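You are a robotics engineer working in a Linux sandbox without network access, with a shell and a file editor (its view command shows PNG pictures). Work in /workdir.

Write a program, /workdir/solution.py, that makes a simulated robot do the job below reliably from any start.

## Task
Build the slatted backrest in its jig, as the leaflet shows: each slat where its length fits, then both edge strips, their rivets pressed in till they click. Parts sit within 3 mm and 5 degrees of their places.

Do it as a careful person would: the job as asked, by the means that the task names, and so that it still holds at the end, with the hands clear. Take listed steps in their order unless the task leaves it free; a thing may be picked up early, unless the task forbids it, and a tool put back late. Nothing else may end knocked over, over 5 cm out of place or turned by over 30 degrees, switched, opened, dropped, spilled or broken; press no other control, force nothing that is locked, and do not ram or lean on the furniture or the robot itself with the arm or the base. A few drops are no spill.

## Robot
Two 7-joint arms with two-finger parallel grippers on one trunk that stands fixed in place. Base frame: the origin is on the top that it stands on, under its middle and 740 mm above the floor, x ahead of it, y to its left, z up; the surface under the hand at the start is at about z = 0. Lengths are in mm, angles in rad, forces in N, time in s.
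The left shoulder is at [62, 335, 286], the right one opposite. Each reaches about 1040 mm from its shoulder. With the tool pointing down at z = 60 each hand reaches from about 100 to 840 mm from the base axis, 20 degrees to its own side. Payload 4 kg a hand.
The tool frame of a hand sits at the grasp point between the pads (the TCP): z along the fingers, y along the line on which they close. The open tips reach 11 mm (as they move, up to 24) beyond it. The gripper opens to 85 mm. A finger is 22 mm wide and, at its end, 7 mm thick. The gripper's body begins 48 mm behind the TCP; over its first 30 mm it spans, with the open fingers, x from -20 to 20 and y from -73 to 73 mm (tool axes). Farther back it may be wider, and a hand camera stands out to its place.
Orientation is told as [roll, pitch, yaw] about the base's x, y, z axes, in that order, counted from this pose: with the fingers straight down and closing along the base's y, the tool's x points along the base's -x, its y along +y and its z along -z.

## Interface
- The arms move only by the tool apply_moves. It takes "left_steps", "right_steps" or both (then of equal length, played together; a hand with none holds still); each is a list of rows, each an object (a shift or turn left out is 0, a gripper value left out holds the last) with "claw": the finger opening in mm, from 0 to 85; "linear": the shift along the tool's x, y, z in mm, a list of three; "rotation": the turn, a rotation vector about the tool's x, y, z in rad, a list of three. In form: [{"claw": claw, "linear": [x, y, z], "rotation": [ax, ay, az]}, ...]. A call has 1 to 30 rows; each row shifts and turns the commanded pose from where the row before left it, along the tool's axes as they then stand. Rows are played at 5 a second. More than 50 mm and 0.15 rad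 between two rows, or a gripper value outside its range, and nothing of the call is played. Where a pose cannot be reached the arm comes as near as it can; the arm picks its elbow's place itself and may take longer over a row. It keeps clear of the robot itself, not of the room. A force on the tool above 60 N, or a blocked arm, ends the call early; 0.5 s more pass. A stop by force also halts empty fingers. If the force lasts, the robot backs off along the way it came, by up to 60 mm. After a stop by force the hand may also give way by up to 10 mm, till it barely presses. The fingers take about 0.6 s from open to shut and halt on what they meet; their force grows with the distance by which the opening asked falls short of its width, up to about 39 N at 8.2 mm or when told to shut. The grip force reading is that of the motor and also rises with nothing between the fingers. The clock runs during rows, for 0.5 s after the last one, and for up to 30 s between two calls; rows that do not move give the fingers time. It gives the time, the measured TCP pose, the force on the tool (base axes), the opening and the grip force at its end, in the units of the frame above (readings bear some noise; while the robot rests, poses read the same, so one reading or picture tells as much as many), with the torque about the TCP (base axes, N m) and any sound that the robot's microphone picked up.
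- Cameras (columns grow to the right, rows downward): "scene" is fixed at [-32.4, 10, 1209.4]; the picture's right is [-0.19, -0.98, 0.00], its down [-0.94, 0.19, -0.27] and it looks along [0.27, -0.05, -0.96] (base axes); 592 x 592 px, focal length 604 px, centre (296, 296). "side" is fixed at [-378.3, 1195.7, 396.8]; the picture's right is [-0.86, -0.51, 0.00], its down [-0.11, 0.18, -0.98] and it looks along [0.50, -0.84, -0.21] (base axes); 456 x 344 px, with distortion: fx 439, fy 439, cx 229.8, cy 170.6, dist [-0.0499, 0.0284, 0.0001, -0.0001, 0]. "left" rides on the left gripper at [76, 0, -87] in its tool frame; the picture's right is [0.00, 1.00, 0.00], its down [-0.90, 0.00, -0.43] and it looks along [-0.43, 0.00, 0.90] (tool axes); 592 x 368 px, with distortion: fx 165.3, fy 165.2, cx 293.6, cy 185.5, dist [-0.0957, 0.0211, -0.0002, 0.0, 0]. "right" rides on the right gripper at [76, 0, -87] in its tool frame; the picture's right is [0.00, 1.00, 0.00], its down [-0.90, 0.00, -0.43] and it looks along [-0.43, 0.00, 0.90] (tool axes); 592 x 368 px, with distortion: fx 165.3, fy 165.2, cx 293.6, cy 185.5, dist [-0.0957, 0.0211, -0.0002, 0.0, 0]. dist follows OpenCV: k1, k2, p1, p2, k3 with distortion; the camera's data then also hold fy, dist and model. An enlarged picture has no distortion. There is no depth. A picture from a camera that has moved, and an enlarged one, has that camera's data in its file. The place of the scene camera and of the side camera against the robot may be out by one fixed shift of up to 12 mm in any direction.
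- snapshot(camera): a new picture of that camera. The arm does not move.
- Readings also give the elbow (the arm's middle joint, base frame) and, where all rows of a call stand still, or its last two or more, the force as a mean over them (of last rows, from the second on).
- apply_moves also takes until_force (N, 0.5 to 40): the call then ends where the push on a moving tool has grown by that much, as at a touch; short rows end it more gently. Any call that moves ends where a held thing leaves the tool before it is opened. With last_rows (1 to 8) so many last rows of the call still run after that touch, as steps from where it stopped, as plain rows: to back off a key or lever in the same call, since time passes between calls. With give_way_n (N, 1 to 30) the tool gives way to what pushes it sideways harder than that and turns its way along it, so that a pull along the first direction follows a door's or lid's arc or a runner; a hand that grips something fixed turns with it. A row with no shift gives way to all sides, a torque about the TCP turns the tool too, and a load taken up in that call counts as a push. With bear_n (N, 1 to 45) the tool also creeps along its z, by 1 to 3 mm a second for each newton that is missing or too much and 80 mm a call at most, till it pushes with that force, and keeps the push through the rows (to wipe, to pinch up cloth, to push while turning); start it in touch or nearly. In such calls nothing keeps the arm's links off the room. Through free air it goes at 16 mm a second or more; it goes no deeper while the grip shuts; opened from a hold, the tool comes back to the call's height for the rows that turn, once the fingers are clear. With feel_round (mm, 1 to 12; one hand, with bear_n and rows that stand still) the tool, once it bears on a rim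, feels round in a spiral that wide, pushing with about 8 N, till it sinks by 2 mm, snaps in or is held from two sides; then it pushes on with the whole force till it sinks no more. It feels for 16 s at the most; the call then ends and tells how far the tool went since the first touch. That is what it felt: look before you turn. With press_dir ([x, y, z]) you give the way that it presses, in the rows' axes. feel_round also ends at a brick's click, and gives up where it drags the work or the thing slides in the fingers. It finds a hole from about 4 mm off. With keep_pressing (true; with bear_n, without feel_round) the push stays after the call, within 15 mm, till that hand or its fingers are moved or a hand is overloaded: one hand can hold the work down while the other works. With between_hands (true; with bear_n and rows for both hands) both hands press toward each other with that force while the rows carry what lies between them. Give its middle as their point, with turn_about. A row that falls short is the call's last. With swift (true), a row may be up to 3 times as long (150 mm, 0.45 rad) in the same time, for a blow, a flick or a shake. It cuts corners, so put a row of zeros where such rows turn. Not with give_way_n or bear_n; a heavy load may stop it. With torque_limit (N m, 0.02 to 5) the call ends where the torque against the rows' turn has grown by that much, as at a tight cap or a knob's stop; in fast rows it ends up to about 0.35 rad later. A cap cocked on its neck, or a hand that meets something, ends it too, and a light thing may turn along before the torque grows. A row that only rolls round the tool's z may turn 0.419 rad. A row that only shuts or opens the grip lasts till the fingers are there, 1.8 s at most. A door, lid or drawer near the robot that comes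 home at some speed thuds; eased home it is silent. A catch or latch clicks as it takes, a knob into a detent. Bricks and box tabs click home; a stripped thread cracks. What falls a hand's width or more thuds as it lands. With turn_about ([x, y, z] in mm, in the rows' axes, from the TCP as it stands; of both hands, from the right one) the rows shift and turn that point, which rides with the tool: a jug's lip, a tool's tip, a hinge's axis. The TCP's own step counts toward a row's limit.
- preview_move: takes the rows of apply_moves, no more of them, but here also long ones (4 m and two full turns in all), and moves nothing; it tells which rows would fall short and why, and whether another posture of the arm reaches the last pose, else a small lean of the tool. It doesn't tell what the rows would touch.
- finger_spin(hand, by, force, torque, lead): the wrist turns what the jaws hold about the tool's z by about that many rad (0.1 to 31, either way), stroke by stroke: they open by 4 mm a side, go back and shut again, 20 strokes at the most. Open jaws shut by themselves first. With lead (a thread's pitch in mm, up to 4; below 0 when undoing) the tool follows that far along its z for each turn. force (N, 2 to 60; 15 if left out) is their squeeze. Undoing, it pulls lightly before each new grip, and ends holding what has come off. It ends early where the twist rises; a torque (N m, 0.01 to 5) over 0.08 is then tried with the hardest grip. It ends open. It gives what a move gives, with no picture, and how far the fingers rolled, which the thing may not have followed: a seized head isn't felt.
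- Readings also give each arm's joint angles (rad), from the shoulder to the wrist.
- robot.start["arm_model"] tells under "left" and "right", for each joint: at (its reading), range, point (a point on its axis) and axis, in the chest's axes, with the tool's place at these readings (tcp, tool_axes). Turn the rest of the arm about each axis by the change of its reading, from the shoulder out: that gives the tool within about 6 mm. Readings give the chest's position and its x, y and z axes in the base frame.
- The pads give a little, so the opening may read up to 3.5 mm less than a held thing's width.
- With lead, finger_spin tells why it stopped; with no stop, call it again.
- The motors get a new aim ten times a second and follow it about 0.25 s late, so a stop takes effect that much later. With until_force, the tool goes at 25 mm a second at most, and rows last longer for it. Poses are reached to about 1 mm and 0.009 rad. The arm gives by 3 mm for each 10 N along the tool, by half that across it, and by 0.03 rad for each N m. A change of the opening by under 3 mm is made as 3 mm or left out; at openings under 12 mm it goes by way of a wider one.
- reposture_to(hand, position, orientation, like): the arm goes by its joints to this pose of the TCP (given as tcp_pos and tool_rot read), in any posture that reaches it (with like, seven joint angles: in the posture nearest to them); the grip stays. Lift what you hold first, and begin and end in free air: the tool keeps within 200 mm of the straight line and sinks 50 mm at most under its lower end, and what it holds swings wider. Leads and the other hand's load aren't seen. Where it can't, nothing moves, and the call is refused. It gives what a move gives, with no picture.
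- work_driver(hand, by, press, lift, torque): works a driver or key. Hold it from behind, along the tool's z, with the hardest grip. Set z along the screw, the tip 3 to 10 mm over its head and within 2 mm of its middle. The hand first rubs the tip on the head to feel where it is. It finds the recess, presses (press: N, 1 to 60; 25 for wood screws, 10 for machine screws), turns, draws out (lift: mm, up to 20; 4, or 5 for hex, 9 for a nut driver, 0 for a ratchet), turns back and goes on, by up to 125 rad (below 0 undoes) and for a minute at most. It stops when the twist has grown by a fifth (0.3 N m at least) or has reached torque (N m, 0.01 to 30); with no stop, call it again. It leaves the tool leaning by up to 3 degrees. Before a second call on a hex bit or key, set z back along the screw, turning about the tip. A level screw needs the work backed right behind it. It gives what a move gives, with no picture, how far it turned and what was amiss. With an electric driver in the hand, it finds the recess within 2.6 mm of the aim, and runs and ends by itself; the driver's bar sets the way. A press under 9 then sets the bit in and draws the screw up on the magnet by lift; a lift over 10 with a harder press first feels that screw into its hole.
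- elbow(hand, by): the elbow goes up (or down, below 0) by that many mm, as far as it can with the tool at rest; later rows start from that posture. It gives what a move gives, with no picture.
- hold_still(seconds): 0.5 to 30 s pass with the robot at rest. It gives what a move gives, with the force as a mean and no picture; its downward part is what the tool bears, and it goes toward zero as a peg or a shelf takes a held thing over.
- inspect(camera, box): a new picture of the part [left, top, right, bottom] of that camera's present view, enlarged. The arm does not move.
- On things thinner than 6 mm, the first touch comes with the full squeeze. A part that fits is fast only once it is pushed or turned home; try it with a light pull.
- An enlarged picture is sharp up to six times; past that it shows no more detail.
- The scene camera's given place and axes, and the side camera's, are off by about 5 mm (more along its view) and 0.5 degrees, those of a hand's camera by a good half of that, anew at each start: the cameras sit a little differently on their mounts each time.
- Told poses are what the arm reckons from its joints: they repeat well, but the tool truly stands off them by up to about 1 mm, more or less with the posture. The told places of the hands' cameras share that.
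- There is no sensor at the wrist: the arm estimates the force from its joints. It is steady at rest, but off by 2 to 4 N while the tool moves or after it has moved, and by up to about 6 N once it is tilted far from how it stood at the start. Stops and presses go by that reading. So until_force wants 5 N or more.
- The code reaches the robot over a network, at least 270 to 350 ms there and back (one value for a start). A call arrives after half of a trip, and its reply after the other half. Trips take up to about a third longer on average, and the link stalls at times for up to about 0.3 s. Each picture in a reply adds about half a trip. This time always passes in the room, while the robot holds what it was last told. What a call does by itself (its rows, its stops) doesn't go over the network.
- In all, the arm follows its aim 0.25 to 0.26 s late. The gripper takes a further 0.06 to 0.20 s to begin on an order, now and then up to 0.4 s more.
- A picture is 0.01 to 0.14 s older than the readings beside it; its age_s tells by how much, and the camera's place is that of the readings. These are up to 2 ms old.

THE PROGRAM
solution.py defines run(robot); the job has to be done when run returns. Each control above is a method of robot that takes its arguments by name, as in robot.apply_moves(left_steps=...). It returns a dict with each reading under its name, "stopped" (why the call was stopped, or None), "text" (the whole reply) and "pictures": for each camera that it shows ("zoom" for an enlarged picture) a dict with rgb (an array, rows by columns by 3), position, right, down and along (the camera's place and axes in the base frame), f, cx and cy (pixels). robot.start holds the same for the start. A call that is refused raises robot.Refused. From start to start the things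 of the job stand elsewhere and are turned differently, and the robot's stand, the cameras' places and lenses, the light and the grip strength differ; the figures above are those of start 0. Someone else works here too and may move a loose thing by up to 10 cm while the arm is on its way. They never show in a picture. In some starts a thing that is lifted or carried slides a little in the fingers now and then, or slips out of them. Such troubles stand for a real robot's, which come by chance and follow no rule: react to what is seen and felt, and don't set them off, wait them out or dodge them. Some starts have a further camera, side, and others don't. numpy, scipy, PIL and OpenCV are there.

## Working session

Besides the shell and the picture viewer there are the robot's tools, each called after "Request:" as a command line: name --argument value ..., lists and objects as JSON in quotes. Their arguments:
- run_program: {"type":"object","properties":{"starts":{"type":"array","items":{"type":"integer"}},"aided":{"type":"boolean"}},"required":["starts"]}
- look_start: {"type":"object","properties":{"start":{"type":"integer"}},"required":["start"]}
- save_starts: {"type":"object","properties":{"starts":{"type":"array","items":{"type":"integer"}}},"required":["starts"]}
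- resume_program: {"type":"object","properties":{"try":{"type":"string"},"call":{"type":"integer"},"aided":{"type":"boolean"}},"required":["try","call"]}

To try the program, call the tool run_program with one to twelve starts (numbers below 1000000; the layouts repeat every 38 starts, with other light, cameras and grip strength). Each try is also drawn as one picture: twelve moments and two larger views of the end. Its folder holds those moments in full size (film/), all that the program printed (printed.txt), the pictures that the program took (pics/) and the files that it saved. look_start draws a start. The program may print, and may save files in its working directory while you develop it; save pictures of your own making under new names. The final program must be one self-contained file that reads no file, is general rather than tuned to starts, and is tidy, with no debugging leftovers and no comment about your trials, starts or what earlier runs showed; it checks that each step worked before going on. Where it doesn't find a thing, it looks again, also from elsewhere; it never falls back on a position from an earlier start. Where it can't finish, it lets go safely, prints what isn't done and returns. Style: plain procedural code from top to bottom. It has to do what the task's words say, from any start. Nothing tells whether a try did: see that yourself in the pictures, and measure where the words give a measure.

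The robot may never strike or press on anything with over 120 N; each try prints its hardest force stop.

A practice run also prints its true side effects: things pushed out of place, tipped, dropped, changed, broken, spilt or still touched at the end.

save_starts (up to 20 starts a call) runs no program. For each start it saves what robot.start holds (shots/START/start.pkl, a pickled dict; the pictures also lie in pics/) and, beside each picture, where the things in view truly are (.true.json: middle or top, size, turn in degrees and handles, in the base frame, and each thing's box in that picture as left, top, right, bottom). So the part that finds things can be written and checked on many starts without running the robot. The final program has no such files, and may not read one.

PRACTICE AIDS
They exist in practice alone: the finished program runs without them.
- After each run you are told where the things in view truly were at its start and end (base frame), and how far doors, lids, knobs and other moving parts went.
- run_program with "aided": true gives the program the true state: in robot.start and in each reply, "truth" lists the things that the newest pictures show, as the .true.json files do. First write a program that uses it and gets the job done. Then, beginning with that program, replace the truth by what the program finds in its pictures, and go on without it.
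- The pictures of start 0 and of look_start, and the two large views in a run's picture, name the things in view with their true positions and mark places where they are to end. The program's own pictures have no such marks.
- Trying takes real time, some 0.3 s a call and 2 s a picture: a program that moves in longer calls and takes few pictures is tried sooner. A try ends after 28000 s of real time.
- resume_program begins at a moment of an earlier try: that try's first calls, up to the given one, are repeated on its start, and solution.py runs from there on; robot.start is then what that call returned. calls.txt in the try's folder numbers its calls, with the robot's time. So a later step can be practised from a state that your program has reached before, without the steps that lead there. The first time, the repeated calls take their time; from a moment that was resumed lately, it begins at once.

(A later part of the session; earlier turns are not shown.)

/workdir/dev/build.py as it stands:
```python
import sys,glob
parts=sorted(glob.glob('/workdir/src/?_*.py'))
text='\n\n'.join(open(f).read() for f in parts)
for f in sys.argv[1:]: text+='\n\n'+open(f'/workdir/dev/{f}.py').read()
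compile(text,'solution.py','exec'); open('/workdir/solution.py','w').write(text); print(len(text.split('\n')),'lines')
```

```bash
cd /workdir; sed -n 16,440p src/d_find.py
```

```text
def look(points, height, hands=HANDS, wish=lambda tool, eye: 0.0, showing=None):
    """Take a camera above some points and photograph them, or others. wish gives each pose a further cost."""
    points = np.atleast_2d(points)
    centre = points.mean(0)
    slants = [np.zeros(3)] + [size * towards(k * np.pi / 4) for size in (0.22, 0.45, 0.7) for k in range(8)]
    options = []
    for heading, lean in itertools.product(np.arange(16) * np.pi / 8, (0, 0.3, -0.3, 0.6, -0.6)):
        upright = tool_pose((0, 0, 0), heading, lean)
        for slant in slants:
            eye = centre + height * (UP + slant)
            x, y, z = ((points - eye) @ upright[:3, :3]).T
            if (x > -0.45 * z).all() and (x < 0.3 * z).all() and (abs(y) < 1.2 * z).all():
                tool = moved(upright, eye - upright[:3, :3] @ CAMERA_AT)
                cost = 3 * norm(slant) + 0.5 * abs(lean) + wish(tool, eye)
                options += [SimpleNamespace(cost=cost, hand=hand, tool=tool) for hand in hands]
    heights = travel_map()

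    def judge(option, allowed):
        arm, joints = job.arm[option.hand], posture(option.hand, option.tool)
        if joints is None:
            return None
        cost = strain(joints) + 0.3 * abs(joints - arm.joints).max() + setbacks_at(option.hand, option.tool)
        cloud = moving_cloud(arm.opening)
        if cost < allowed and headroom(apply(option.tool, cloud), heights) > 3:
            return None if hover_over(option.hand, option.tool, cloud, heights) is None else cost
        return None

    for _ in range(3):
        view = cheapest(options, judge)
        if view is None:
            break
        try:
            travel(view.hand, view.tool)
            return photograph(view.hand, points if showing is None else showing)
        except Setback:
            job.setbacks.append(view)
    raise Setback("no camera gets a view there")


def setbacks_at(hand, tool):
    """A cost for poses like those at which something went wrong before."""
    return sum(2.5 for old in job.setbacks if old.hand == hand and norm(old.tool[:3, 3] - tool[:3, 3]) < 30
               and norm(old.tool[:3, :3] - tool[:3, :3]) < 0.5)


def look_twice(points, height, showing=None):
    """Two pictures of some points from directions that differ enough to tell heights."""
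    first = look(points, height, job.calibrated, showing=showing)
    before = first.told[:3, 3]
    second = look(points, height, [first.hand],
                  lambda tool, eye: 30 * max(0, 0.42 - norm(eye - before) / height), showing)
    return [first, second]


def from_above(picture, image, z):
    """An image laid on a 4 mm grid of the map, as if all that it shows lay at the height z."""
    xs, ys = np.meshgrid(*(start + np.arange(0, size, 4) for start, size in zip(MAP_ORIGIN, MAP_SIZE)))
    places = project(picture, np.dstack([xs, ys, np.full(xs.shape, z)]))
    return sample((image * picture.open).astype(np.float32), places)


def map_room(pictures):
    """Mark as obstacles all places where neither table nor a known part has been seen."""
    for picture in pictures:
        seen = (from_above(picture, picture.colours["table"], 0) > 0.6).astype(np.uint8)
        job.table |= cv2.morphologyEx(seen, cv2.MORPH_OPEN, disc(2))
    job.table |= (part_heights(10)[::4, ::4] > 0).astype(np.uint8)
    labels, _ = ndimage.label(cv2.morphologyEx(job.table, cv2.MORPH_CLOSE, disc(4)))
    sizes = np.bincount(labels.ravel())
    free = (labels > 0) & (sizes[labels] > 0.15 * sizes[1:].max())
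    inside = np.vstack([np.argwhere(free)[:, ::-1]]
                       + [(place[:2] + ring(150, 16)[:, :2] - MAP_ORIGIN) / 4 for place in job.stands])
    inside = fill(np.zeros_like(job.table), np.vstack([inside, inside * [0, 1]])) > 0
    # Obstacles may lean back a little from their foot, as a leaflet on its stand does.
    depth = np.cumsum(~free, 1)
    depth -= np.maximum.accumulate(depth * free, 1)
    room = np.where(inside, np.where(free, TABLE, np.minimum(20 + 16 * depth, job.tops)), WALL).astype(np.float32)
    for place, radius in POSTS:
        fill(room, (ring(radius, 16)[:, :2] + place - MAP_ORIGIN) / 4, TALL)
    job.room, job.room_for_links = (
        cv2.resize(cv2.dilate(room, disc(margin / 4)), MAP_SIZE, interpolation=cv2.INTER_NEAREST)
        for margin in (8, LINK_RADIUS + 4))


def gauge_obstacles(point):
    """Look at a point from all sides. Obstacles near it end below the lines along which the table is seen."""
    near = fill(np.zeros_like(job.table), (ring(220, 16) + point - [*MAP_ORIGIN, 0])[:, :2] / 4)
    for side in ring(300, 8):
        with contextlib.suppress(Setback):
            picture = look(point, 427, job.calibrated, lambda tool, eye: norm((eye - point - side)[:2]) / 25,
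                           point + ring(260, 8))
            clear = np.maximum(picture.colours["table"], 1 - uncovered(picture, job.loose))
            for z in (*range(20, 100, 8), 120, 160, 200):
                seen = cv2.morphologyEx(near & (from_above(picture, clear, z) > 0.6), cv2.MORPH_OPEN, disc(1))
                job.tops = np.minimum(job.tops, np.where(seen, z, TALL))
            map_room([picture])


def scan_table(x, height):
    """Pictures of the table in bands across the robot's reach, taken from about the line at x."""
    ys = MAP_ORIGIN[1] + np.flatnonzero((job.room[:, 400:900] < 0).any(1))
    low, high = np.clip((-900, 700) if job.frame is None else job.frame[1, 3] + np.array([-520, 440]),
                        ys.min() + 110, ys.max() - 110)
    pictures = []
    for y in np.linspace(low, high, 2 + int((high - low) / 195)):
        try:
            pictures.append(look([[x - 350, y, 0], [x + 350, y, 0]], height, [HANDS[int(y > 0)]]))
        except Setback:
            continue
        map_room(pictures[-1:])
    return pictures


# ------------------------------------------------------------------------ the frame and the cameras

def find_frame(pictures):
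    """Search the pictures for the grey trapezoid with the jig's wood inside it."""
    seen = np.maximum(sum(from_above(picture, 1, FRAME_HEIGHT) for picture in pictures), 1)
    grey = sum(from_above(p, p.colours["dark"] + p.colours["slat"], FRAME_HEIGHT) for p in pictures) / seen
    wood = sum(from_above(p, p.colours["wood"], FRAME_HEIGHT) for p in pictures) / seen
    matches = []
    for heading in np.radians(np.arange(0, 360, 3)):
        outer, inner, middle = (fill(np.zeros((121, 121), np.float32),
                                     60 + apply(pose(heading=heading), frame_outline(inset, 0))[:, :2] / 4)
                                for inset in (2, 24, 45))
        band = outer - inner
        score = cv2.filter2D(grey, -1, band / band.sum()) + cv2.filter2D(wood, -1, middle / middle.sum())
        _, best, _, place = cv2.minMaxLoc(score)
        matches.append((best, heading, place))
    score, heading, place = max(matches)
    guess = pose([*(MAP_ORIGIN + 4 * np.array(place)), FRAME_HEIGHT], heading)
    nearest = min(pictures, key=lambda picture: norm(picture.told[:3, 3] - guess[:3, 3]))
    return locate([nearest], FRAME, guess, (6, 6, 3, 1e-3, 1e-3, 0.03), 10).pose if score > 1.4 else None


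def calibrate(hand):
    """Measure how a hand's camera sits on its mount, from its pads and three views of the frame."""
    set_fingers(hand, 30)
    points = apply(job.frame, ring(25, 4))
    azimuth = heading_of(job.frame[:3, 3] - SHOULDER[hand])
    pictures = []
    for spin in sorted((-1.9, 0, 1.9), key=lambda spin: spin * np.sign(job.arm[hand].joints[6]), reverse=True):
        pictures.append(look(points, 250, [hand],
                             lambda tool, eye: 2 * abs(wrap(heading_of(tool[:3, 0]) - azimuth + spin)),
                             apply(job.frame, frame_outline(0, 0))))
    close_up = photograph(hand, apply(job.arm[hand].tool, pad_shape(30).edges[:, :3]), 15)
    job.mount[hand], job.frame = fit_mount(pictures, close_up)
    job.jig[hand] = job.frame
    job.calibrated.append(hand)


def fit_mount(pictures, close_up):
    """The camera's true pose against its told one, and the frame's pose. Each view may be a little off."""
    level = pose([*job.frame[:2, 3], FRAME_HEIGHT + TABLE / 2], heading_of(job.frame[:3, 0]))

    def frame_at(changes):
        return level @ pose(changes[6:9], changes[9])

    def view(k):
        return lambda changes: (inv(moved(pictures[k].told, changes[10 + 3 * k:13 + 3 * k]) @ nudge(changes))
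                                @ frame_at(changes))

    def pad_view(changes):
        return inv(close_up.told @ nudge(changes)) @ close_up.tool @ np.diag([1, 1 + changes[-1], 1, 1])

    sights = [(picture, FRAME, picture.open, view(k)) for k, picture in enumerate(pictures)]
    spread = [5, 5, 9] + [0.007] * 3 + [8, 8, 0.3, 0.02] + [0.3] * 9 + [0.04]
    changes, _, hits = fit_outlines(sights, spread, (16, 14, 12, 10, 8, 6, 4, 3, 2, 1.5, 1, 0.6))
    if hits.mean() < 0.55:
        raise Setback("the frame's outline does not fit the pictures")
    sights.append((close_up, pad_shape(close_up.opening), np.ones_like(close_up.open), pad_view))
    changes, _, _ = fit_outlines(sights, spread, (2.5, 2, 1.5, 1, 0.6, 0.6), changes)
    return nudge(changes), frame_at(changes)


def sight_frame(pictures, hidden_by):
    """Measure the frame anew within its play in the jig. Shadows look like its lips, so several places are tried."""
    jig, fits = job.jig[pictures[0].hand], []
    shifts = sorted(1.3 * box(range(-2, 3), range(-2, 3), [0]), key=norm)[:21]
    for guess in [job.frame] + [moved(jig, shift) for shift in shifts]:
        fit = locate(pictures, FRAME, guess, (1, 1, 0.5, 0.002, 0.002, 0.004), 1.2, hidden_by)
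        if norm(fit.pose[:2, 3] - jig[:2, 3]) < 4 and fit.share > 0.5:
            fits.append(fit)
            if fit.share > 0.88 and fit.hits >= max(other.hits for other in fits):
                break
    if not fits:
        return job.frame
    fit = max(fits, key=lambda fit: fit.hits * fit.share * np.exp(-sum(norm(fit.pose[:2, 3] - known[:2, 3]) ** 2
                                                                       for known in (jig, job.frame)) / 32))
    job.frame = pose([*fit.pose[:2, 3], job.frame[2, 3]], heading_of(fit.pose[:3, 0]))
    for seat in job.placed:
        seat.pose = job.frame @ seat.local
    return fit.pose


# --------------------------------------------------------------------------------- the loose parts

def patches(picture, mask, z, thinnest):
    """The whole patches of a mask that are thick enough, each as points at the height z."""
    scale = picture.f / (picture.told[2, 3] - z)
    labels, _ = ndimage.label(cv2.morphologyEx(mask, cv2.MORPH_OPEN, disc(max(1, thinnest / 2 * scale))))
    cut = set(labels[cv2.erode(picture.open, disc(2)) == 0])
    found = []
    for label in set(np.flatnonzero(np.bincount(labels.ravel()) > 35 * scale ** 2)) - cut - {0}:
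        points = ground_points(picture, np.argwhere(labels == label)[:, ::-1], z)
        centre, sides, angle = cv2.minAreaRect(points[:, :2].astype(np.float32))
        if job.room[cells(np.array(centre))] < WALL:
            found.append(SimpleNamespace(points=points, centre=np.r_[centre, z], length=max(sides), width=min(sides),
                                         heading=np.radians(angle + 90 * (sides[1] > sides[0]))))
    return found


def over_table(picture, mask, z):
    """The part of a mask that does not lie on obstacles."""
    mask = mask.copy()
    mask[mask > 0] = job.room[cells(ground_points(picture, np.argwhere(mask)[:, ::-1], z))] < 0
    return mask


def bar_colour(picture, shape):
    return picture.colours["blue" if shape is STRIP else "slat"]


def bar_patches(picture, shape):
    """The patches that have the size and colour of a bar like a shape."""
    z = min(shape.height, 15)
    mask = (bar_colour(picture, shape) > 0.5) & uncovered(picture, same_colour(shape, job.placed))
    return [patch for some in (mask, over_table(picture, mask, z)) for patch in patches(picture, some, z, 2)
            if 190 < patch.length < 340 and 6 < patch.width < 50]


def rolls_of(shape):
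    """The ways up in which a bar can lie."""
    return (0, np.pi / 2) if shape is STRIP else (0, np.pi / 2, np.pi, -np.pi / 2)


def resting(shape, where, heights):
    """A shape's pose raised or lowered till it stands on the map."""
    return moved(where, (TABLE / -2 - headroom(apply(where, shape.points), heights)) * UP)


def on_table(shape, where):
    return moved(where, (0.3 - apply(where, shape.points)[:, 2].min()) * UP)


def evidence(picture, shape, known):
    """Per pixel: 1 for a bar's colour that no known part explains, below 0 for other colours, else 0."""
    scale, own = picture.f / picture.told[2, 3], bar_colour(picture, shape)
    fresh = (own > 0.5) & picture.open
    for thing in same_colour(shape, known):
        fresh &= 1 - silhouette(picture, thing.shape.pieces, thing.pose, 0.6 + scale)
    too_wide = cv2.dilate(cv2.morphologyEx(fresh, cv2.MORPH_OPEN, disc(26 * scale)), disc(6 * scale))
    other = np.clip(1 - 2 * own, 0, 1) * (1 - 0.5 * picture.colours["dark"]) * picture.open
    return (over_table(picture, fresh & (1 - too_wide), 20) - other).astype(np.float32)


def coverage(picture, image, shape, poses):
    """For each of a bar's poses, the sum of an image over its silhouette; ones give about 1 from above."""
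    points, normals, views = shape.skin[:, :3], shape.skin[:, 3:], view_of(picture) @ poses
    seen = points @ views[:, :3, :3].transpose(0, 2, 1) + views[:, None, :3, 3]
    facing = -(points * normals).sum(1) - np.einsum("ni,nij->nj", views[:, :3, 3], views[:, :3, :3]) @ normals.T
    areas = np.maximum(facing, 0) / np.maximum(norm(seen, axis=2), 50)
    return 2.7 * (sample(image, pixels(picture, seen)) * areas).mean(1)


def hunt(pictures, shape, others):
    """Seek a bar that lies anyhow, even across others: breed poses till they cover the most evidence.

    Gives the best pose for each way up, best first, each with its score.
    """
    rng, heights = np.random.default_rng(0), np.maximum(heights_with(others), job.room)
    images = [evidence(picture, shape, others + job.placed) for picture in pictures]
    seeds = np.vstack([ground_points(picture, np.argwhere(image > 0)[:, ::-1], rng.uniform(5, 70, (image > 0).sum()))
                       for picture, image in zip(pictures, images)] + [job.frame[:3, 3]])

    def poses(rows):
        result = np.tile(np.eye(4), (len(rows), 1, 1))
        result[:, :3, :3], result[:, :3, 3] = Rotation.from_euler("ZYX", rows[:, 3:]).as_matrix(), rows[:, :3]
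        return result @ pose((0, 0, -0.6 * shape.height))

    def scores(where):
        points = shape.skin[:, :3] @ where[:, :3, :3].transpose(0, 2, 1) + where[:, None, :3, 3]
        halves = np.array_split(points[..., 2] - heights[cells(points)], 2, axis=1)
        unrest = sum(np.maximum(abs(half.min(1)) - 2.5, 0) for half in halves)
        return sum(coverage(*pair, shape, where) for pair in zip(pictures, images)) - np.minimum(0.015 * unrest, 0.6)

    found = []
    for roll in rolls_of(shape):
        rows = np.c_[rng.choice(seeds, 8000), rng.uniform(0, np.pi, 8000), rng.normal([0, roll], 0.1, (8000, 2))]
        rows[:, :3] -= poses(rows)[:, :3, 0] * rng.uniform(-0.5, 0.5, (8000, 1)) * shape.length
        for size in np.geomspace(1, 0.03, 40):
            best = rows[np.argsort(-scores(poses(rows)))[:25]]
            parents, first, second = (rng.choice(best, 200) for _ in range(3))
            alike = norm((first - second)[:, :3], axis=1, keepdims=True) < 60
            scatter = size * rng.normal(0, [6, 6, 6, 0.05, 0.05, 0.15], (200, 6))
            children = parents + 0.6 * alike * (first - second) + scatter
            children[:, 5] = np.clip(children[:, 5], roll - 0.6, roll + 0.6)
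            rows = np.vstack([best, children])
        where = poses(best[:1])
        found.append(SimpleNamespace(shape=shape, pose=where[0], score=scores(where)[0], share=0.5, ends=0.0))
    return sorted(found, key=lambda thing: -thing.score)


def missing_slats():
    return [slat for slat in SLATS if all(seat.shape is not slat for seat in job.placed)] or SLATS


def slat_of_length(length):
    return min(missing_slats(), key=lambda slat: abs(slat.length - length))


def is_sure(fit):
    return fit.share > 0.72 and fit.ends > 0.6


def quality(fit):
    return fit.share + 0.3 * fit.ends


def fit_slat(pictures, shape, guess, others):
    """Fit a slat and settle which one it is. If its ends are not clear, either end is held and each length tried."""
    def refit(slat, where):
        return locate(pictures, slat, where, (1, 1, 1, 0.02, 0.01, 0.01), 1.5, others)

    rough = locate(pictures, shape, guess, (6, 4, 4, 0.05, 0.05, 0.05, 0.05), 10, others)
    fit = refit(slat_of_length(shape.length * rough.stretch), rough.pose)
    if fit.share < 0.6 or fit.ends > 0.6:
        return fit
    return max((refit(slat, rough.pose @ pose((side * (slat.length - shape.length * rough.stretch) / 2, 0, 0)))
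                for slat in missing_slats() for side in (-1, 1)), key=quality)


def fit_bar(pictures, shape, guesses, others):
    """The best fit of a bar among the guesses."""
    fits, others = [], same_colour(shape, others)
    for guess in guesses:
        if shape is STRIP:
            fits.append(locate(pictures, shape, guess, (6, 4, 4, 0.05, 0.05, 0.05), 10, others))
        else:
            fits.append(fit_slat(pictures, shape, guess, others))
        if is_sure(fits[-1]):
            break
    fit = max(fits, key=quality)
    heading, pitch, roll = Rotation.from_matrix(fit.pose[:3, :3]).as_euler("ZYX")
    if abs(pitch) < 0.03 and abs(np.sin(2 * roll)) < 0.25 and apply(fit.pose, fit.shape.points)[:, 2].min() < 5:
        fit.pose = on_table(fit.shape, pose(fit.pose[:3, 3], heading, 0, round(2 * roll / np.pi) * np.pi / 2))
    return fit


def nearest_pictures(pictures, point):
    """The two pictures that show a point most nearly from above."""
    showing = [p for p in pictures if sample(p.open, project(p, point)[None, None], False)[0, 0]]
    showing = [picture for picture in showing if picture.hand in job.calibrated] or showing
    return sorted(showing, key=lambda picture: norm(picture.told[:2, 3] - point[:2]))[:2]


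def lies_at(thing, centre, heading):
    """Whether a part lies about at a place and, if it is a bar, along a heading."""
    own = heading_of(thing.pose[:3, 0])
    along, aside, _ = abs((centre - middle_of(thing)) @ pose(heading=own)[:3, :3])
    aligned = thing.shape is RIVET or abs(np.sin(heading - own)) < 0.1
    return along < 8 + 0.3 * thing.shape.length and aside < 13 and aligned


def is_among(thing, things):
    return any(lies_at(other, middle_of(thing), heading_of(thing.pose[:3, 0]))
               for other in same_colour(thing.shape, things))


def heights_with(things):
    """The heights of the jig, the parts in their seats and the bars among some things."""
    known, job.loose = job.loose, [thing for thing in things if thing.shape is not RIVET]
    heights, job.loose = part_heights(0), known
    return heights


def nearest_first(pictures, find):
    """What is found in each of the pictures, in the order of the distance from its camera."""
    seen = [(norm(picture.told[:2, 3] - patch.centre[:2]), patch) for picture in pictures for patch in find(picture)]
    return [patch for _, patch in sorted(seen, key=lambda pair: pair[0])]


def find_bars(pictures):
    """The loose slats and strips that some pictures show."""
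    known = [thing for thing in job.loose if thing.shape is not RIVET and is_sure(thing)]
    found, heights = [], heights_with([])
    for kind in (SLATS[0], STRIP):
        for patch in nearest_first(pictures, lambda picture: bar_patches(picture, kind)):
            place = patch.centre, patch.heading
            if any(lies_at(thing, *place) for thing in same_colour(kind, found) if is_sure(thing)):
                continue
            shape = STRIP if kind is STRIP else slat_of_length(patch.length)
            others = [thing for thing in found + known if is_sure(thing) and not lies_at(thing, *place)]
            guesses = [resting(shape, pose(*place, 0, roll) @ pose(-shape.height / 2 * UP), heights)
                       for roll in rolls_of(shape)]
            fit = fit_bar(nearest_pictures(pictures, patch.centre), shape, guesses, others + job.placed)
            if fit.share > 0.5:
                found.append(fit)
    for thing in known:
        showing = nearest_pictures(pictures, middle_of(thing))
        if showing and not is_among(thing, filter(is_sure, found)):
            if locate(showing, thing.shape, thing.pose, (1, 1, 1, 0.01, 0.01, 0.01), 2).share > 0.35:
                found.append(thing)
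    return found


def find_parts(pictures):
    """Bring the list of loose parts up to date with some pictures."""
    unseen = [thing for thing in job.loose if not nearest_pictures(pictures, middle_of(thing))]
    found = find_bars(pictures)
    heights, known = heights_with(found), found + same_colour(RIVET, job.placed)
    for patch in nearest_first(pictures, lambda picture: rivet_patches(picture, known)):
        guess = resting(RIVET, pose(patch.centre - 5 * towards(patch.heading), patch.heading), heights)
        found.append(SimpleNamespace(shape=RIVET, pose=guess, share=0.5 * patch.surround, ends=0.0))
    job.loose = []
    for thing in sorted(found + unseen, key=lambda thing: not is_sure(thing)):
        listed = thing.shape.colour == "slat" and any(other.shape is thing.shape for other in job.loose)
        if not (listed and is_sure(thing)) and not is_among(thing, job.loose + job.placed):
            job.loose.append(thing)


def middle_of(thing):
    return apply(thing.pose, (thing.shape.points.min(0) + thing.shape.points.max(0)) / 2)
```

```bash
cd /workdir; python dev/build.py; cp solution.py /tmp/solution_clean_062.py; md5sum solution.py; grep -n "open(\|pickle\|truth\|log(\|print(" solution.py
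```

```text
2140 lines
dc29a01ee77511129806d266359f9674  solution.py
695:    red, green, blue = np.moveaxis(np.log(cv2.GaussianBlur(rgb, (0, 0), 1.0) + 2), -1, 0)
832:    reaches = [*np.geomspace(reach, 0.6, 3 + int(2 * np.log(reach / 0.6))), 0.6]
1357:    for image, level in ((np.log(picture.rgb.mean(2) + 4), 0.06), (-picture.colours["grey"], 0.15)):
2133:        print("The backrest is built.")
2137:        print(f"The backrest is not finished ({trouble}). Not done: {', '.join(undone) or 'all of it'}.")
```

Request:
run_program --starts '[252,253,254,255,256,257,258,259,260,261,262,263]'

```text
start 252: the program ran to its end; ended at 1159 s after 621 calls; force stops 0; side effects: none; picture: runs/062_start252/film.png
truly, at the start (base frame, mm): back slat middle [394.0, 205.0, 14.0], turned -6.0 degrees; back slat middle [356.0, 260.0, 14.0], turned 0.0 degrees; back slat middle [356.0, 310.0, 14.0], turned 0.0 degrees; back slat middle [321.0, 348.0, 14.0], turned 0.0 degrees; back slat middle [377.0, -291.0, 14.0], turned 0.0 degrees; back slat middle [354.0, -328.0, 14.0], turned 0.0 degrees; back slat middle [344.0, -368.0, 14.0], turned -2.0 degrees; edge strip middle [234.0, 424.0, 4.0], turned -81.0 degrees; edge strip middle [360.0, -435.0, 4.0], turned -89.0 degrees; push rivet middle [443.0, -230.0, 6.0], turned -45.0 degrees; push rivet middle [166.0, -77.0, 8.0], turned -120.0 degrees; push rivet middle [484.0, -486.0, 8.0], turned -148.0 degrees; push rivet middle [154.0, -177.0, 8.0], turned -104.0 degrees; leaflet middle [651.0, -16.0, 133.0], turned -94.0 degrees; backrest frame middle [361.0, -15.0, 19.0], turned -90.0 degrees
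truly, at the end (base frame, mm): back slat middle [362.0, -14.0, 30.0], turned -90.0 degrees; back slat middle [278.0, -14.0, 30.0], turned -90.0 degrees; back slat middle [418.0, -15.0, 30.0], turned -90.0 degrees; back slat middle [334.0, -15.0, 30.0], turned -90.0 degrees; back slat middle [446.0, -15.0, 30.0], turned -90.0 degrees; back slat middle [306.0, -15.0, 30.0], turned 90.0 degrees; back slat middle [390.0, -15.0, 30.0], turned -90.0 degrees; edge strip middle [362.0, 110.0, 28.0], turned -100.0 degrees; edge strip middle [362.0, -140.0, 28.0], turned -80.0 degrees; push rivet middle [473.0, -121.0, 28.0], turned 53.0 degrees; push rivet middle [251.0, -158.0, 28.0], turned 146.0 degrees; push rivet middle [251.0, 129.0, 28.0], turned -132.0 degrees; push rivet middle [473.0, 91.0, 28.0], turned 33.0 degrees; arm pad middle [326.0, 520.0, 14.0], turned -90.0 degrees; cross screwdriver middle [500.0, 627.0, 101.0], turned -90.0 degrees; pad plate middle [356.0, 605.0, 6.0], turned -90.0 degrees
The backrest is built.

start 253: the program ran to its end; ended at 3797 s after 1585 calls; force stops 0; side effects: none; picture: runs/062_start253/film.png
truly, at the start (base frame, mm): back slat middle [409.0, 208.0, 14.0], turned -1.0 degrees; back slat middle [367.0, 259.0, 14.0], turned -2.0 degrees; back slat middle [332.0, 315.0, 14.0], turned 3.0 degrees; back slat middle [365.0, 358.0, 14.0], turned 1.0 degrees; back slat middle [358.0, -288.0, 14.0], turned -5.0 degrees; back slat middle [356.0, -340.0, 14.0], turned 0.0 degrees; back slat middle [318.0, -382.0, 14.0], turned -3.0 degrees; edge strip middle [321.0, 419.0, 4.0], turned -96.0 degrees; edge strip middle [330.0, -430.0, 4.0], turned -88.0 degrees; push rivet middle [159.0, -336.0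, 8.0], turned 20.0 degrees; push rivet middle [344.0, -473.0, 8.0], turned -72.0 degrees; push rivet middle [146.0, -112.0, 8.0], turned 150.0 degrees; push rivet middle [108.0, -266.0, 8.0], turned -156.0 degrees; leaflet middle [662.0, -36.0, 133.0], turned -88.0 degrees; backrest frame middle [361.0, -15.0, 19.0], turned -90.0 degrees
truly, at the end (base frame, mm): back slat middle [362.0, -15.0, 30.0], turned -90.0 degrees; back slat middle [278.0, -15.0, 30.0], turned -90.0 degrees; back slat middle [418.0, -15.0, 30.0], turned 90.0 degrees; back slat middle [334.0, -15.0, 30.0], turned 90.0 degrees; back slat middle [446.0, -15.0, 30.0], turned -90.0 degrees; back slat middle [306.0, -15.0, 30.0], turned 90.0 degrees; back slat middle [390.0, -15.0, 30.0], turned -90.0 degrees; edge strip middle [362.0, 110.0, 28.0], turned -100.0 degrees; edge strip middle [361.0, -140.0, 28.0], turned -80.0 degrees; push rivet middle [250.0, -159.0, 30.0], turned 163.0 degrees; push rivet middle [473.0, 91.0, 30.0], turned 69.0 degrees; push rivet middle [472.0, -121.0, 30.0], turned -88.0 degrees; push rivet middle [108.0, -266.0, 8.0], turned -156.0 degrees; arm pad middle [326.0, 520.0, 14.0], turned -90.0 degrees; cross screwdriver middle [500.0, 627.0, 101.0], turned -90.0 degrees; pad plate middle [356.0, 605.0, 6.0], turned -90.0 degrees
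The backrest is not finished (rivet 4: no hand gets a grip on the part). Not done: rivet 1, rivet 2, rivet 3, rivet 4.

start 254: the program ran to its end; ended at 1299 s after 726 calls; force stops 0; side effects: none; picture: runs/062_start254/film.png
truly, at the start (base frame, mm): back slat middle [332.0, 205.0, 14.0], turned 2.0 degrees; back slat middle [327.0, 262.0, 14.0], turned 3.0 degrees; back slat middle [406.0, 325.0, 14.0], turned -1.0 degrees; back slat middle [421.0, 369.0, 14.0], turned 2.0 degrees; back slat middle [351.0, -291.0, 14.0], turned 0.0 degrees; back slat middle [355.0, -339.0, 14.0], turned 0.0 degrees; back slat middle [363.0, -389.0, 14.0], turned -2.0 degrees; edge strip middle [216.0, 442.0, 4.0], turned 96.0 degrees; edge strip middle [223.0, -445.0, 4.0], turned 96.0 degrees; push rivet middle [434.0, -245.0, 8.0], turned -150.0 degrees; push rivet middle [143.0, -187.0, 8.0], turned -179.0 degrees; push rivet middle [183.0, -16.0, 8.0], turned 134.0 degrees; push rivet middle [341.0, -221.0, 8.0], turned -124.0 degrees; backrest frame middle [361.0, -15.0, 19.0], turned -90.0 degrees; leaflet middle [656.0, -67.0, 133.0], turned -88.0 degrees
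truly, at the end (base frame, mm): back slat middle [362.0, -16.0, 30.0], turned 90.0 degrees; back slat middle [278.0, -15.0, 30.0], turned 90.0 degrees; back slat middle [418.0, -16.0, 30.0], turned 90.0 degrees; back slat middle [334.0, -15.0, 30.0], turned 90.0 degrees; back slat middle [446.0, -15.0, 30.0], turned -90.0 degrees; back slat middle [306.0, -15.0, 30.0], turned 90.0 degrees; back slat middle [390.0, -15.0, 30.0], turned -90.0 degrees; edge strip middle [362.0, 110.0, 28.0], turned 80.0 degrees; edge strip middle [362.0, -141.0, 28.0], turned 100.0 degrees; push rivet middle [251.0, 129.0, 28.0], turned 57.0 degrees; push rivet middle [251.0, -159.0, 28.0], turned 144.0 degrees; push rivet middle [473.0, -122.0, 28.0], turned 66.0 degrees; push rivet middle [473.0, 91.0, 28.0], turned 48.0 degrees; arm pad middle [326.0, 520.0, 14.0], turned -90.0 degrees; cross screwdriver middle [500.0, 627.0, 101.0], turned -90.0 degrees; pad plate middle [356.0, 605.0, 6.0], turned -90.0 degrees
truly, parts that move: way bar (green end pushed in: it drives in; red: o slides from -5 (shut) to 5 (open) mm: 5 at the start, 5 to 5 on the way, 5 at the end; electric cross screwdriver shaft turns from 0 (shut) to 360 (open) degrees: 0 at the start, 0 to 0 on the way, 0 at the end
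The backrest is built.

start 255: the program ran to its end; ended at 1565 s after 810 calls; force stops 0; side effects: none; picture: runs/062_start255/film.png
truly, at the start (base frame, mm): back slat middle [306.0, -240.0, 14.0], turned 0.0 degrees; back slat middle [291.0, -199.0, 14.0], turned -178.0 degrees; back slat middle [316.0, -147.0, 14.0], turned -2.0 degrees; back slat middle [291.0, 8.0, 14.0], turned 3.0 degrees; back slat middle [44.0, -708.0, 14.0], turned -176.0 degrees; back slat middle [295.0, -803.0, 14.0], turned 1.0 degrees; back slat middle [197.0, -868.0, 14.0], turned 0.0 degrees; edge strip middle [186.0, -69.0, 4.0], turned -81.0 degrees; edge strip middle [391.0, -943.0, 4.0], turned -106.0 degrees; push rivet middle [136.0, -609.0, 8.0], turned -141.0 degrees; push rivet middle [266.0, -765.0, 8.0], turned -61.0 degrees; push rivet middle [8.0, -565.0, 8.0], turned 87.0 degrees; push rivet middle [350.0, -750.0, 8.0], turned 6.0 degrees; cross screwdriver middle [450.0, 177.0, 101.0], turned -90.0 degrees; electric cross screwdriver middle [450.0, 262.0, 159.0], turned -90.0 degrees; arm pad middle [276.0, 70.0, 14.0], turned -90.0 degrees
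truly, at the end (base frame, mm): back slat middle [312.0, -465.0, 30.0], turned -90.0 degrees; back slat middle [227.0, -465.0, 30.0], turned 90.0 degrees; back slat middle [368.0, -465.0, 30.0], turned 90.0 degrees; back slat middle [284.0, -465.0, 30.0], turned -90.0 degrees; back slat middle [396.0, -466.0, 30.0], turned -90.0 degrees; back slat middle [256.0, -465.0, 30.0], turned 90.0 degrees; back slat middle [340.0, -465.0, 30.0], turned 90.0 degrees; edge strip middle [312.0, -340.0, 28.0], turned -100.0 degrees; edge strip middle [312.0, -590.0, 28.0], turned -80.0 degrees; push rivet middle [201.0, -609.0, 28.0], turned -177.0 degrees; push rivet middle [201.0, -321.0, 28.0], turned 30.0 degrees; push rivet middle [423.0, -571.0, 28.0], turned -88.0 degrees; push rivet middle [423.0, -359.0, 28.0], turned 84.0 degrees; arm column middle [316.0, 605.0, 42.0], turned 90.0 degrees; pad screw middle [181.0, 474.0, 19.0], turned -90.0 degrees; pad screw middle [181.0, 438.0, 19.0], turned -90.0 degrees
truly, parts that move: way bar (green end pushed in: it drives in; red: o slides from -5 (shut) to 5 (open) mm: 5 at the start, 5 to 5 on the way, 5 at the end
The backrest is built.

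start 256: the program ran to its end; ended at 1323 s after 718 calls; force stops 4, the hardest at 93 N; side effects: none; picture: runs/062_start256/film.png
truly, at the start (base frame, mm): back slat middle [265.0, 218.0, 14.0], turned 0.0 degrees; back slat middle [340.0, 260.0, 14.0], turned -2.0 degrees; back slat middle [303.0, 336.0, 14.0], turned 5.0 degrees; back slat middle [247.0, 384.0, 14.0], turned 1.0 degrees; back slat middle [372.0, -316.0, 14.0], turned -3.0 degrees; back slat middle [395.0, -528.0, 14.0], turned -165.0 degrees; back slat middle [289.0, -386.0, 14.0], turned 172.0 degrees; edge strip middle [346.0, 457.0, 4.0], turned -89.0 degrees; edge strip middle [435.0, -442.0, 4.0], turned -90.0 degrees; push rivet middle [186.0, -222.0, 8.0], turned 100.0 degrees; push rivet middle [229.0, -240.0, 6.0], turned 116.0 degrees; push rivet middle [324.0, -268.0, 8.0], turned -43.0 degrees; push rivet middle [515.0, -221.0, 8.0], turned 31.0 degrees; leaflet middle [661.0, -108.0, 133.0], turned -91.0 degrees; backrest frame middle [361.0, -15.0, 19.0], turned -90.0 degrees
truly, at the end (base frame, mm): back slat middle [362.0, -15.0, 30.0], turned 90.0 degrees; back slat middle [278.0, -15.0, 30.0], turned -90.0 degrees; back slat middle [418.0, -15.0, 30.0], turned 90.0 degrees; back slat middle [334.0, -15.0, 30.0], turned 90.0 degrees; back slat middle [446.0, -15.0, 30.0], turned -90.0 degrees; back slat middle [306.0, -15.0, 30.0], turned -90.0 degrees; back slat middle [390.0, -15.0, 30.0], turned 90.0 degrees; edge strip middle [362.0, 110.0, 28.0], turned -100.0 degrees; edge strip middle [362.0, -140.0, 28.0], turned -80.0 degrees; push rivet middle [473.0, 91.0, 28.0], turned -80.0 degrees; push rivet middle [251.0, 129.0, 28.0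], turned -101.0 degrees; push rivet middle [251.0, -159.0, 28.0], turned 119.0 degrees; push rivet middle [473.0, -121.0, 28.0], turned 51.0 degrees; arm pad middle [326.0, 520.0, 14.0], turned -90.0 degrees; cross screwdriver middle [500.0, 628.0, 101.0], turned -90.0 degrees; pad plate middle [356.0, 605.0, 6.0], turned -90.0 degrees
The backrest is built.

start 257: the program ran to its end; ended at 1184 s after 651 calls; force stops 0; side effects: none; picture: runs/062_start257/film.png
truly, at the start (base frame, mm): back slat middle [341.0, 205.0, 14.0], turned 1.0 degrees; back slat middle [485.0, 261.0, 14.0], turned 174.0 degrees; back slat middle [256.0, 320.0, 14.0], turned 3.0 degrees; back slat middle [287.0, 379.0, 14.0], turned -2.0 degrees; back slat middle [312.0, -286.0, 14.0], turned -5.0 degrees; back slat middle [334.0, -342.0, 14.0], turned 0.0 degrees; back slat middle [359.0, -395.0, 14.0], turned -1.0 degrees; edge strip middle [315.0, 443.0, 4.0], turned -85.0 degrees; edge strip middle [211.0, -465.0, 4.0], turned -86.0 degrees; push rivet middle [192.0, 108.0, 8.0], turned -160.0 degrees; push rivet middle [179.0, 37.0, 8.0], turned 168.0 degrees; push rivet middle [134.0, -209.0, 8.0], turned 155.0 degrees; push rivet middle [462.0, -531.0, 8.0], turned -88.0 degrees; backrest frame middle [361.0, -15.0, 19.0], turned -90.0 degrees; leaflet middle [659.0, -56.0, 133.0], turned -90.0 degrees
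truly, at the end (base frame, mm): back slat middle [362.0, -15.0, 30.0], turned 90.0 degrees; back slat middle [277.0, -16.0, 30.0], turned 90.0 degrees; back slat middle [418.0, -16.0, 30.0], turned 90.0 degrees; back slat middle [334.0, -16.0, 30.0], turned -90.0 degrees; back slat middle [446.0, -16.0, 30.0], turned -90.0 degrees; back slat middle [306.0, -15.0, 30.0], turned -90.0 degrees; back slat middle [390.0, -15.0, 30.0], turned -90.0 degrees; edge strip middle [362.0, 109.0, 28.0], turned -100.0 degrees; edge strip middle [362.0, -141.0, 28.0], turned -80.0 degrees; push rivet middle [251.0, -160.0, 28.0], turned 177.0 degrees; push rivet middle [473.0, -122.0, 28.0], turned 71.0 degrees; push rivet middle [473.0, 90.0, 28.0], turned -91.0 degrees; push rivet middle [251.0, 128.0, 28.0], turned -126.0 degrees; arm pad middle [326.0, 520.0, 14.0], turned -90.0 degrees; cross screwdriver middle [500.0, 627.0, 101.0], turned -90.0 degrees; pad plate middle [356.0, 605.0, 6.0], turned -90.0 degrees
The backrest is built.

start 258: the program ran to its end; ended at 1236 s after 712 calls; force stops 0; side effects: none; picture: runs/062_start258/film.png
truly, at the start (base frame, mm): back slat middle [312.0, 157.0, 14.0], turned 4.0 degrees; back slat middle [346.0, 212.0, 14.0], turned 3.0 degrees; back slat middle [349.0, 262.0, 14.0], turned 2.0 degrees; back slat middle [424.0, 330.0, 14.0], turned -6.0 degrees; back slat middle [321.0, -337.0, 14.0], turned 176.0 degrees; back slat middle [388.0, -386.0, 14.0], turned 2.0 degrees; back slat middle [317.0, -435.0, 14.0], turned 2.0 degrees; edge strip middle [313.0, 409.0, 4.0], turned -90.0 degrees; edge strip middle [336.0, -569.0, 4.0], turned -40.0 degrees; push rivet middle [498.0, -304.0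, 8.0], turned -132.0 degrees; push rivet middle [168.0, -100.0, 8.0], turned -137.0 degrees; push rivet middle [379.0, -262.0, 6.0], turned 101.0 degrees; push rivet middle [441.0, -271.0, 8.0], turned -77.0 degrees; backrest frame middle [361.0, -65.0, 19.0], turned -90.0 degrees; leaflet middle [666.0, -47.0, 133.0], turned -89.0 degrees
truly, at the end (base frame, mm): back slat middle [362.0, -65.0, 30.0], turned -90.0 degrees; back slat middle [278.0, -65.0, 30.0], turned -90.0 degrees; back slat middle [418.0, -64.0, 30.0], turned 90.0 degrees; back slat middle [334.0, -65.0, 30.0], turned -90.0 degrees; back slat middle [446.0, -65.0, 30.0], turned 90.0 degrees; back slat middle [306.0, -65.0, 30.0], turned 90.0 degrees; back slat middle [390.0, -65.0, 30.0], turned 90.0 degrees; edge strip middle [362.0, 60.0, 28.0], turned -100.0 degrees; edge strip middle [362.0, -190.0, 28.0], turned -80.0 degrees; push rivet middle [473.0, -171.0, 28.0], turned 41.0 degrees; push rivet middle [473.0, 41.0, 28.0], turned -78.0 degrees; push rivet middle [251.0, 79.0, 28.0], turned -171.0 degrees; push rivet middle [251.0, -209.0, 28.0], turned -68.0 degrees; arm pad middle [326.0, 470.0, 14.0], turned -90.0 degrees; cross screwdriver middle [500.0, 578.0, 101.0], turned -90.0 degrees; pad plate middle [356.0, 555.0, 6.0], turned -90.0 degrees
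truly, parts that move: way bar (green end pushed in: it drives in; red: o slides from -5 (shut) to 5 (open) mm: 5 at the start, 5 to 5 on the way, 5 at the end
The backrest is built.

start 259: the program ran to its end; ended at 1152 s after 661 calls; force stops 0; side effects: none; picture: runs/062_start259/film.png
truly, at the start (base frame, mm): back slat middle [381.0, 205.0, 14.0], turned -2.0 degrees; back slat middle [241.0, 248.0, 14.0], turned 1.0 degrees; back slat middle [343.0, 310.0, 14.0], turned 3.0 degrees; back slat middle [298.0, 359.0, 14.0], turned -1.0 degrees; back slat middle [356.0, -290.0, 14.0], turned 0.0 degrees; back slat middle [335.0, -336.0, 14.0], turned -1.0 degrees; back slat middle [321.0, -494.0, 14.0], turned -174.0 degrees; edge strip middle [390.0, 417.0, 4.0], turned -83.0 degrees; edge strip middle [341.0, -440.0, 4.0], turned -90.0 degrees; push rivet middle [110.0, -158.0, 8.0], turned 128.0 degrees; push rivet middle [205.0, -114.0, 10.0], turned 173.0 degrees; push rivet middle [297.0, -213.0, 8.0], turned -54.0 degrees; push rivet middle [321.0, -385.0, 8.0], turned 15.0 degrees; leaflet middle [642.0, -17.0, 133.0], turned -86.0 degrees; backrest frame middle [361.0, -15.0, 19.0], turned -90.0 degrees
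truly, at the end (base frame, mm): back slat middle [362.0, -15.0, 30.0], turned -90.0 degrees; back slat middle [278.0, -15.0, 30.0], turned 90.0 degrees; back slat middle [418.0, -15.0, 30.0], turned 90.0 degrees; back slat middle [334.0, -15.0, 30.0], turned -90.0 degrees; back slat middle [446.0, -15.0, 30.0], turned 90.0 degrees; back slat middle [306.0, -15.0, 30.0], turned -90.0 degrees; back slat middle [390.0, -15.0, 30.0], turned -90.0 degrees; edge strip middle [362.0, 110.0, 28.0], turned -100.0 degrees; edge strip middle [362.0, -140.0, 28.0], turned -80.0 degrees; push rivet middle [250.0, -159.0, 28.0], turned 156.0 degrees; push rivet middle [473.0, 91.0, 28.0], turned -80.0 degrees; push rivet middle [472.0, -121.0, 28.0], turned -34.0 degrees; push rivet middle [251.0, 129.0, 28.0], turned -135.0 degrees; arm pad middle [326.0, 520.0, 14.0], turned -90.0 degrees; cross screwdriver middle [500.0, 628.0, 101.0], turned -90.0 degrees; pad plate middle [356.0, 605.0, 6.0], turned -90.0 degrees
The backrest is built.

start 260: the program ran to its end; ended at 1638 s after 814 calls; force stops 0; side effects: none; picture: runs/062_start260/film.png
truly, at the start (base frame, mm): back slat middle [343.0, 202.0, 14.0], turned -1.0 degrees; back slat middle [401.0, 257.0, 14.0], turned 3.0 degrees; back slat middle [246.0, 317.0, 14.0], turned 5.0 degrees; back slat middle [367.0, 364.0, 14.0], turned 1.0 degrees; back slat middle [406.0, -255.0, 14.0], turned -169.0 degrees; back slat middle [356.0, -327.0, 14.0], turned -1.0 degrees; back slat middle [266.0, -516.0, 14.0], turned -166.0 degrees; edge strip middle [226.0, 423.0, 4.0], turned -87.0 degrees; edge strip middle [369.0, -435.0, 4.0], turned 89.0 degrees; push rivet middle [153.0,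 90.0, 8.0], turned 153.0 degrees; push rivet middle [295.0, -377.0, 8.0], turned -44.0 degrees; push rivet middle [155.0, -5.0, 8.0], turned 121.0 degrees; push rivet middle [112.0, -122.0, 8.0], turned -170.0 degrees; leaflet middle [665.0, -52.0, 133.0], turned -88.0 degrees; backrest frame middle [361.0, -15.0, 19.0], turned -90.0 degrees
truly, at the end (base frame, mm): back slat middle [362.0, -16.0, 30.0], turned -90.0 degrees; back slat middle [278.0, -16.0, 30.0], turned -90.0 degrees; back slat middle [418.0, -16.0, 30.0], turned 90.0 degrees; back slat middle [334.0, -15.0, 30.0], turned 90.0 degrees; back slat middle [446.0, -15.0, 30.0], turned -90.0 degrees; back slat middle [306.0, -15.0, 30.0], turned -90.0 degrees; back slat middle [390.0, -15.0, 30.0], turned -90.0 degrees; edge strip middle [362.0, 110.0, 28.0], turned -100.0 degrees; edge strip middle [362.0, -140.0, 28.0], turned 100.0 degrees; push rivet middle [251.0, -159.0, 28.0], turned 102.0 degrees; push rivet middle [473.0, -122.0, 28.0], turned 70.0 degrees; push rivet middle [251.0, 128.0, 28.0], turned -133.0 degrees; push rivet middle [473.0, 91.0, 28.0], turned 92.0 degrees; arm pad middle [326.0, 520.0, 14.0], turned -90.0 degrees; cross screwdriver middle [500.0, 628.0, 101.0], turned -90.0 degrees; pad plate middle [356.0, 605.0, 6.0], turned -90.0 degrees
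The backrest is built.

start 261: the program ran to its end; ended at 1296 s after 724 calls; force stops 0; side effects: none; picture: runs/062_start261/film.png
truly, at the start (base frame, mm): back slat middle [395.0, 106.0, 14.0], turned 2.0 degrees; back slat middle [356.0, 160.0, 14.0], turned 0.0 degrees; back slat middle [312.0, 347.0, 14.0], turned -180.0 degrees; back slat middle [241.0, 256.0, 14.0], turned -173.0 degrees; back slat middle [359.0, -386.0, 14.0], turned 4.0 degrees; back slat middle [344.0, -433.0, 14.0], turned -1.0 degrees; back slat middle [461.0, -501.0, 14.0], turned 13.0 degrees; edge strip middle [341.0, 310.0, 4.0], turned -90.0 degrees; edge strip middle [395.0, -581.0, 4.0], turned -83.0 degrees; push rivet middle [206.0, -203.0, 10.0], turned -160.0 degrees; push rivet middle [418.0, -677.0, 8.0], turned 28.0 degrees; push rivet middle [204.0, -252.0, 10.0], turned 169.0 degrees; push rivet middle [379.0, -310.0, 8.0], turned 47.0 degrees; leaflet middle [639.0, -216.0, 133.0], turned -98.0 degrees; backrest frame middle [361.0, -115.0, 19.0], turned -90.0 degrees
truly, at the end (base frame, mm): back slat middle [362.0, -116.0, 30.0], turned -90.0 degrees; back slat middle [277.0, -116.0, 30.0], turned -90.0 degrees; back slat middle [418.0, -116.0, 30.0], turned -90.0 degrees; back slat middle [334.0, -115.0, 30.0], turned -90.0 degrees; back slat middle [445.0, -115.0, 30.0], turned -90.0 degrees; back slat middle [306.0, -116.0, 30.0], turned -90.0 degrees; back slat middle [390.0, -115.0, 30.0], turned 90.0 degrees; edge strip middle [362.0, 9.0, 28.0], turned -100.0 degrees; edge strip middle [362.0, -241.0, 28.0], turned -80.0 degrees; push rivet middle [251.0, -260.0, 28.0], turned 49.0 degrees; push rivet middle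 [251.0, 28.0, 28.0], turned -140.0 degrees; push rivet middle [473.0, -10.0, 28.0], turned -65.0 degrees; push rivet middle [473.0, -222.0, 28.0], turned 41.0 degrees; arm pad middle [326.0, 420.0, 14.0], turned -90.0 degrees; cross screwdriver middle [500.0, 527.0, 101.0], turned -90.0 degrees; electric cross screwdriver middle [500.0, 612.0, 159.0], turned -90.0 degrees
truly, parts that move: way bar (green end pushed in: it drives in; red: o slides from -5 (shut) to 5 (open) mm: 5 at the start, 5 to 5 on the way, 5 at the end
The backrest is built.

start 262: the program ran to its end; ended at 1203 s after 666 calls; force stops 0; side effects: none; picture: runs/062_start262/film.png
truly, at the start (base frame, mm): back slat middle [362.0, 204.0, 14.0], turned -2.0 degrees; back slat middle [332.0, 260.0, 14.0], turned -5.0 degrees; back slat middle [356.0, 310.0, 14.0], turned 0.0 degrees; back slat middle [444.0, 351.0, 14.0], turned -3.0 degrees; back slat middle [323.0, -291.0, 14.0], turned 1.0 degrees; back slat middle [336.0, -333.0, 14.0], turned 2.0 degrees; back slat middle [325.0, -426.0, 14.0], turned -172.0 degrees; edge strip middle [361.0, 440.0, 4.0], turned 101.0 degrees; edge strip middle [429.0, -558.0, 4.0], turned -85.0 degrees; push rivet middle [186.0, -239.0, 8.0], turned -158.0 degrees; push rivet middle [130.0, -76.0, 8.0], turned -172.0 degrees; push rivet middle [467.0, -250.0, 8.0], turned -5.0 degrees; push rivet middle [355.0, -218.0, 8.0], turned -111.0 degrees; leaflet middle [658.0, 62.0, 133.0], turned -90.0 degrees; backrest frame middle [361.0, -15.0, 19.0], turned -90.0 degrees
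truly, at the end (base frame, mm): back slat middle [362.0, -15.0, 30.0], turned -90.0 degrees; back slat middle [278.0, -15.0, 30.0], turned -90.0 degrees; back slat middle [418.0, -15.0, 30.0], turned 90.0 degrees; back slat middle [334.0, -15.0, 30.0], turned -90.0 degrees; back slat middle [445.0, -15.0, 30.0], turned 90.0 degrees; back slat middle [306.0, -15.0, 30.0], turned 90.0 degrees; back slat middle [389.0, -15.0, 30.0], turned -90.0 degrees; edge strip middle [362.0, 110.0, 28.0], turned 80.0 degrees; edge strip middle [362.0, -141.0, 28.0], turned -81.0 degrees; push rivet middle [250.0, -159.0, 28.0], turned 162.0 degrees; push rivet middle [251.0, 129.0, 28.0], turned -172.0 degrees; push rivet middle [472.0, -121.0, 28.0], turned 69.0 degrees; push rivet middle [473.0, 91.0, 28.0], turned 60.0 degrees; arm pad middle [326.0, 520.0, 14.0], turned -90.0 degrees; cross screwdriver middle [500.0, 627.0, 101.0], turned -90.0 degrees; pad plate middle [356.0, 605.0, 6.0], turned -90.0 degrees
The backrest is built.

start 263: the program ran to its end; ended at 1265 s after 760 calls; force stops 0; side effects: none; picture: runs/062_start263/film.png
truly, at the start (base frame, mm): back slat middle [145.0, 63.0, 14.0], turned 78.0 degrees; back slat middle [310.0, 240.0, 14.0], turned 2.0 degrees; back slat middle [378.0, 301.0, 14.0], turned 3.0 degrees; back slat middle [450.0, 347.0, 14.0], turned 1.0 degrees; back slat middle [335.0, -290.0, 14.0], turned 3.0 degrees; back slat middle [338.0, -348.0, 14.0], turned 0.0 degrees; back slat middle [396.0, -399.0, 14.0], turned -3.0 degrees; edge strip middle [279.0, 407.0, 4.0], turned -85.0 degrees; edge strip middle [322.0, -450.0, 4.0], turned -90.0 degrees; push rivet middle [497.0, -215.0, 12.0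], turned -99.0 degrees; push rivet middle [457.0, -529.0, 8.0], turned -1.0 degrees; push rivet middle [163.0, -129.0, 8.0], turned 172.0 degrees; push rivet middle [84.0, -219.0, 8.0], turned -163.0 degrees; leaflet middle [630.0, 30.0, 133.0], turned -90.0 degrees; backrest frame middle [361.0, -15.0, 19.0], turned -90.0 degrees
truly, at the end (base frame, mm): back slat middle [362.0, -15.0, 30.0], turned 90.0 degrees; back slat middle [278.0, -15.0, 30.0], turned 90.0 degrees; back slat middle [418.0, -15.0, 30.0], turned 90.0 degrees; back slat middle [334.0, -15.0, 30.0], turned 90.0 degrees; back slat middle [446.0, -14.0, 30.0], turned 90.0 degrees; back slat middle [306.0, -15.0, 30.0], turned 90.0 degrees; back slat middle [390.0, -15.0, 30.0], turned -90.0 degrees; edge strip middle [362.0, 110.0, 28.0], turned -100.0 degrees; edge strip middle [361.0, -140.0, 28.0], turned -80.0 degrees; push rivet middle [473.0, -121.0, 28.0], turned -99.0 degrees; push rivet middle [251.0, 129.0, 28.0], turned -169.0 degrees; push rivet middle [473.0, 91.0, 28.0], turned -100.0 degrees; push rivet middle [251.0, -159.0, 28.0], turned 101.0 degrees; arm pad middle [326.0, 520.0, 14.0], turned -90.0 degrees; cross screwdriver middle [500.0, 627.0, 101.0], turned -90.0 degrees; pad plate middle [356.0, 605.0, 6.0], turned -90.0 degrees
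The backrest is built.
```

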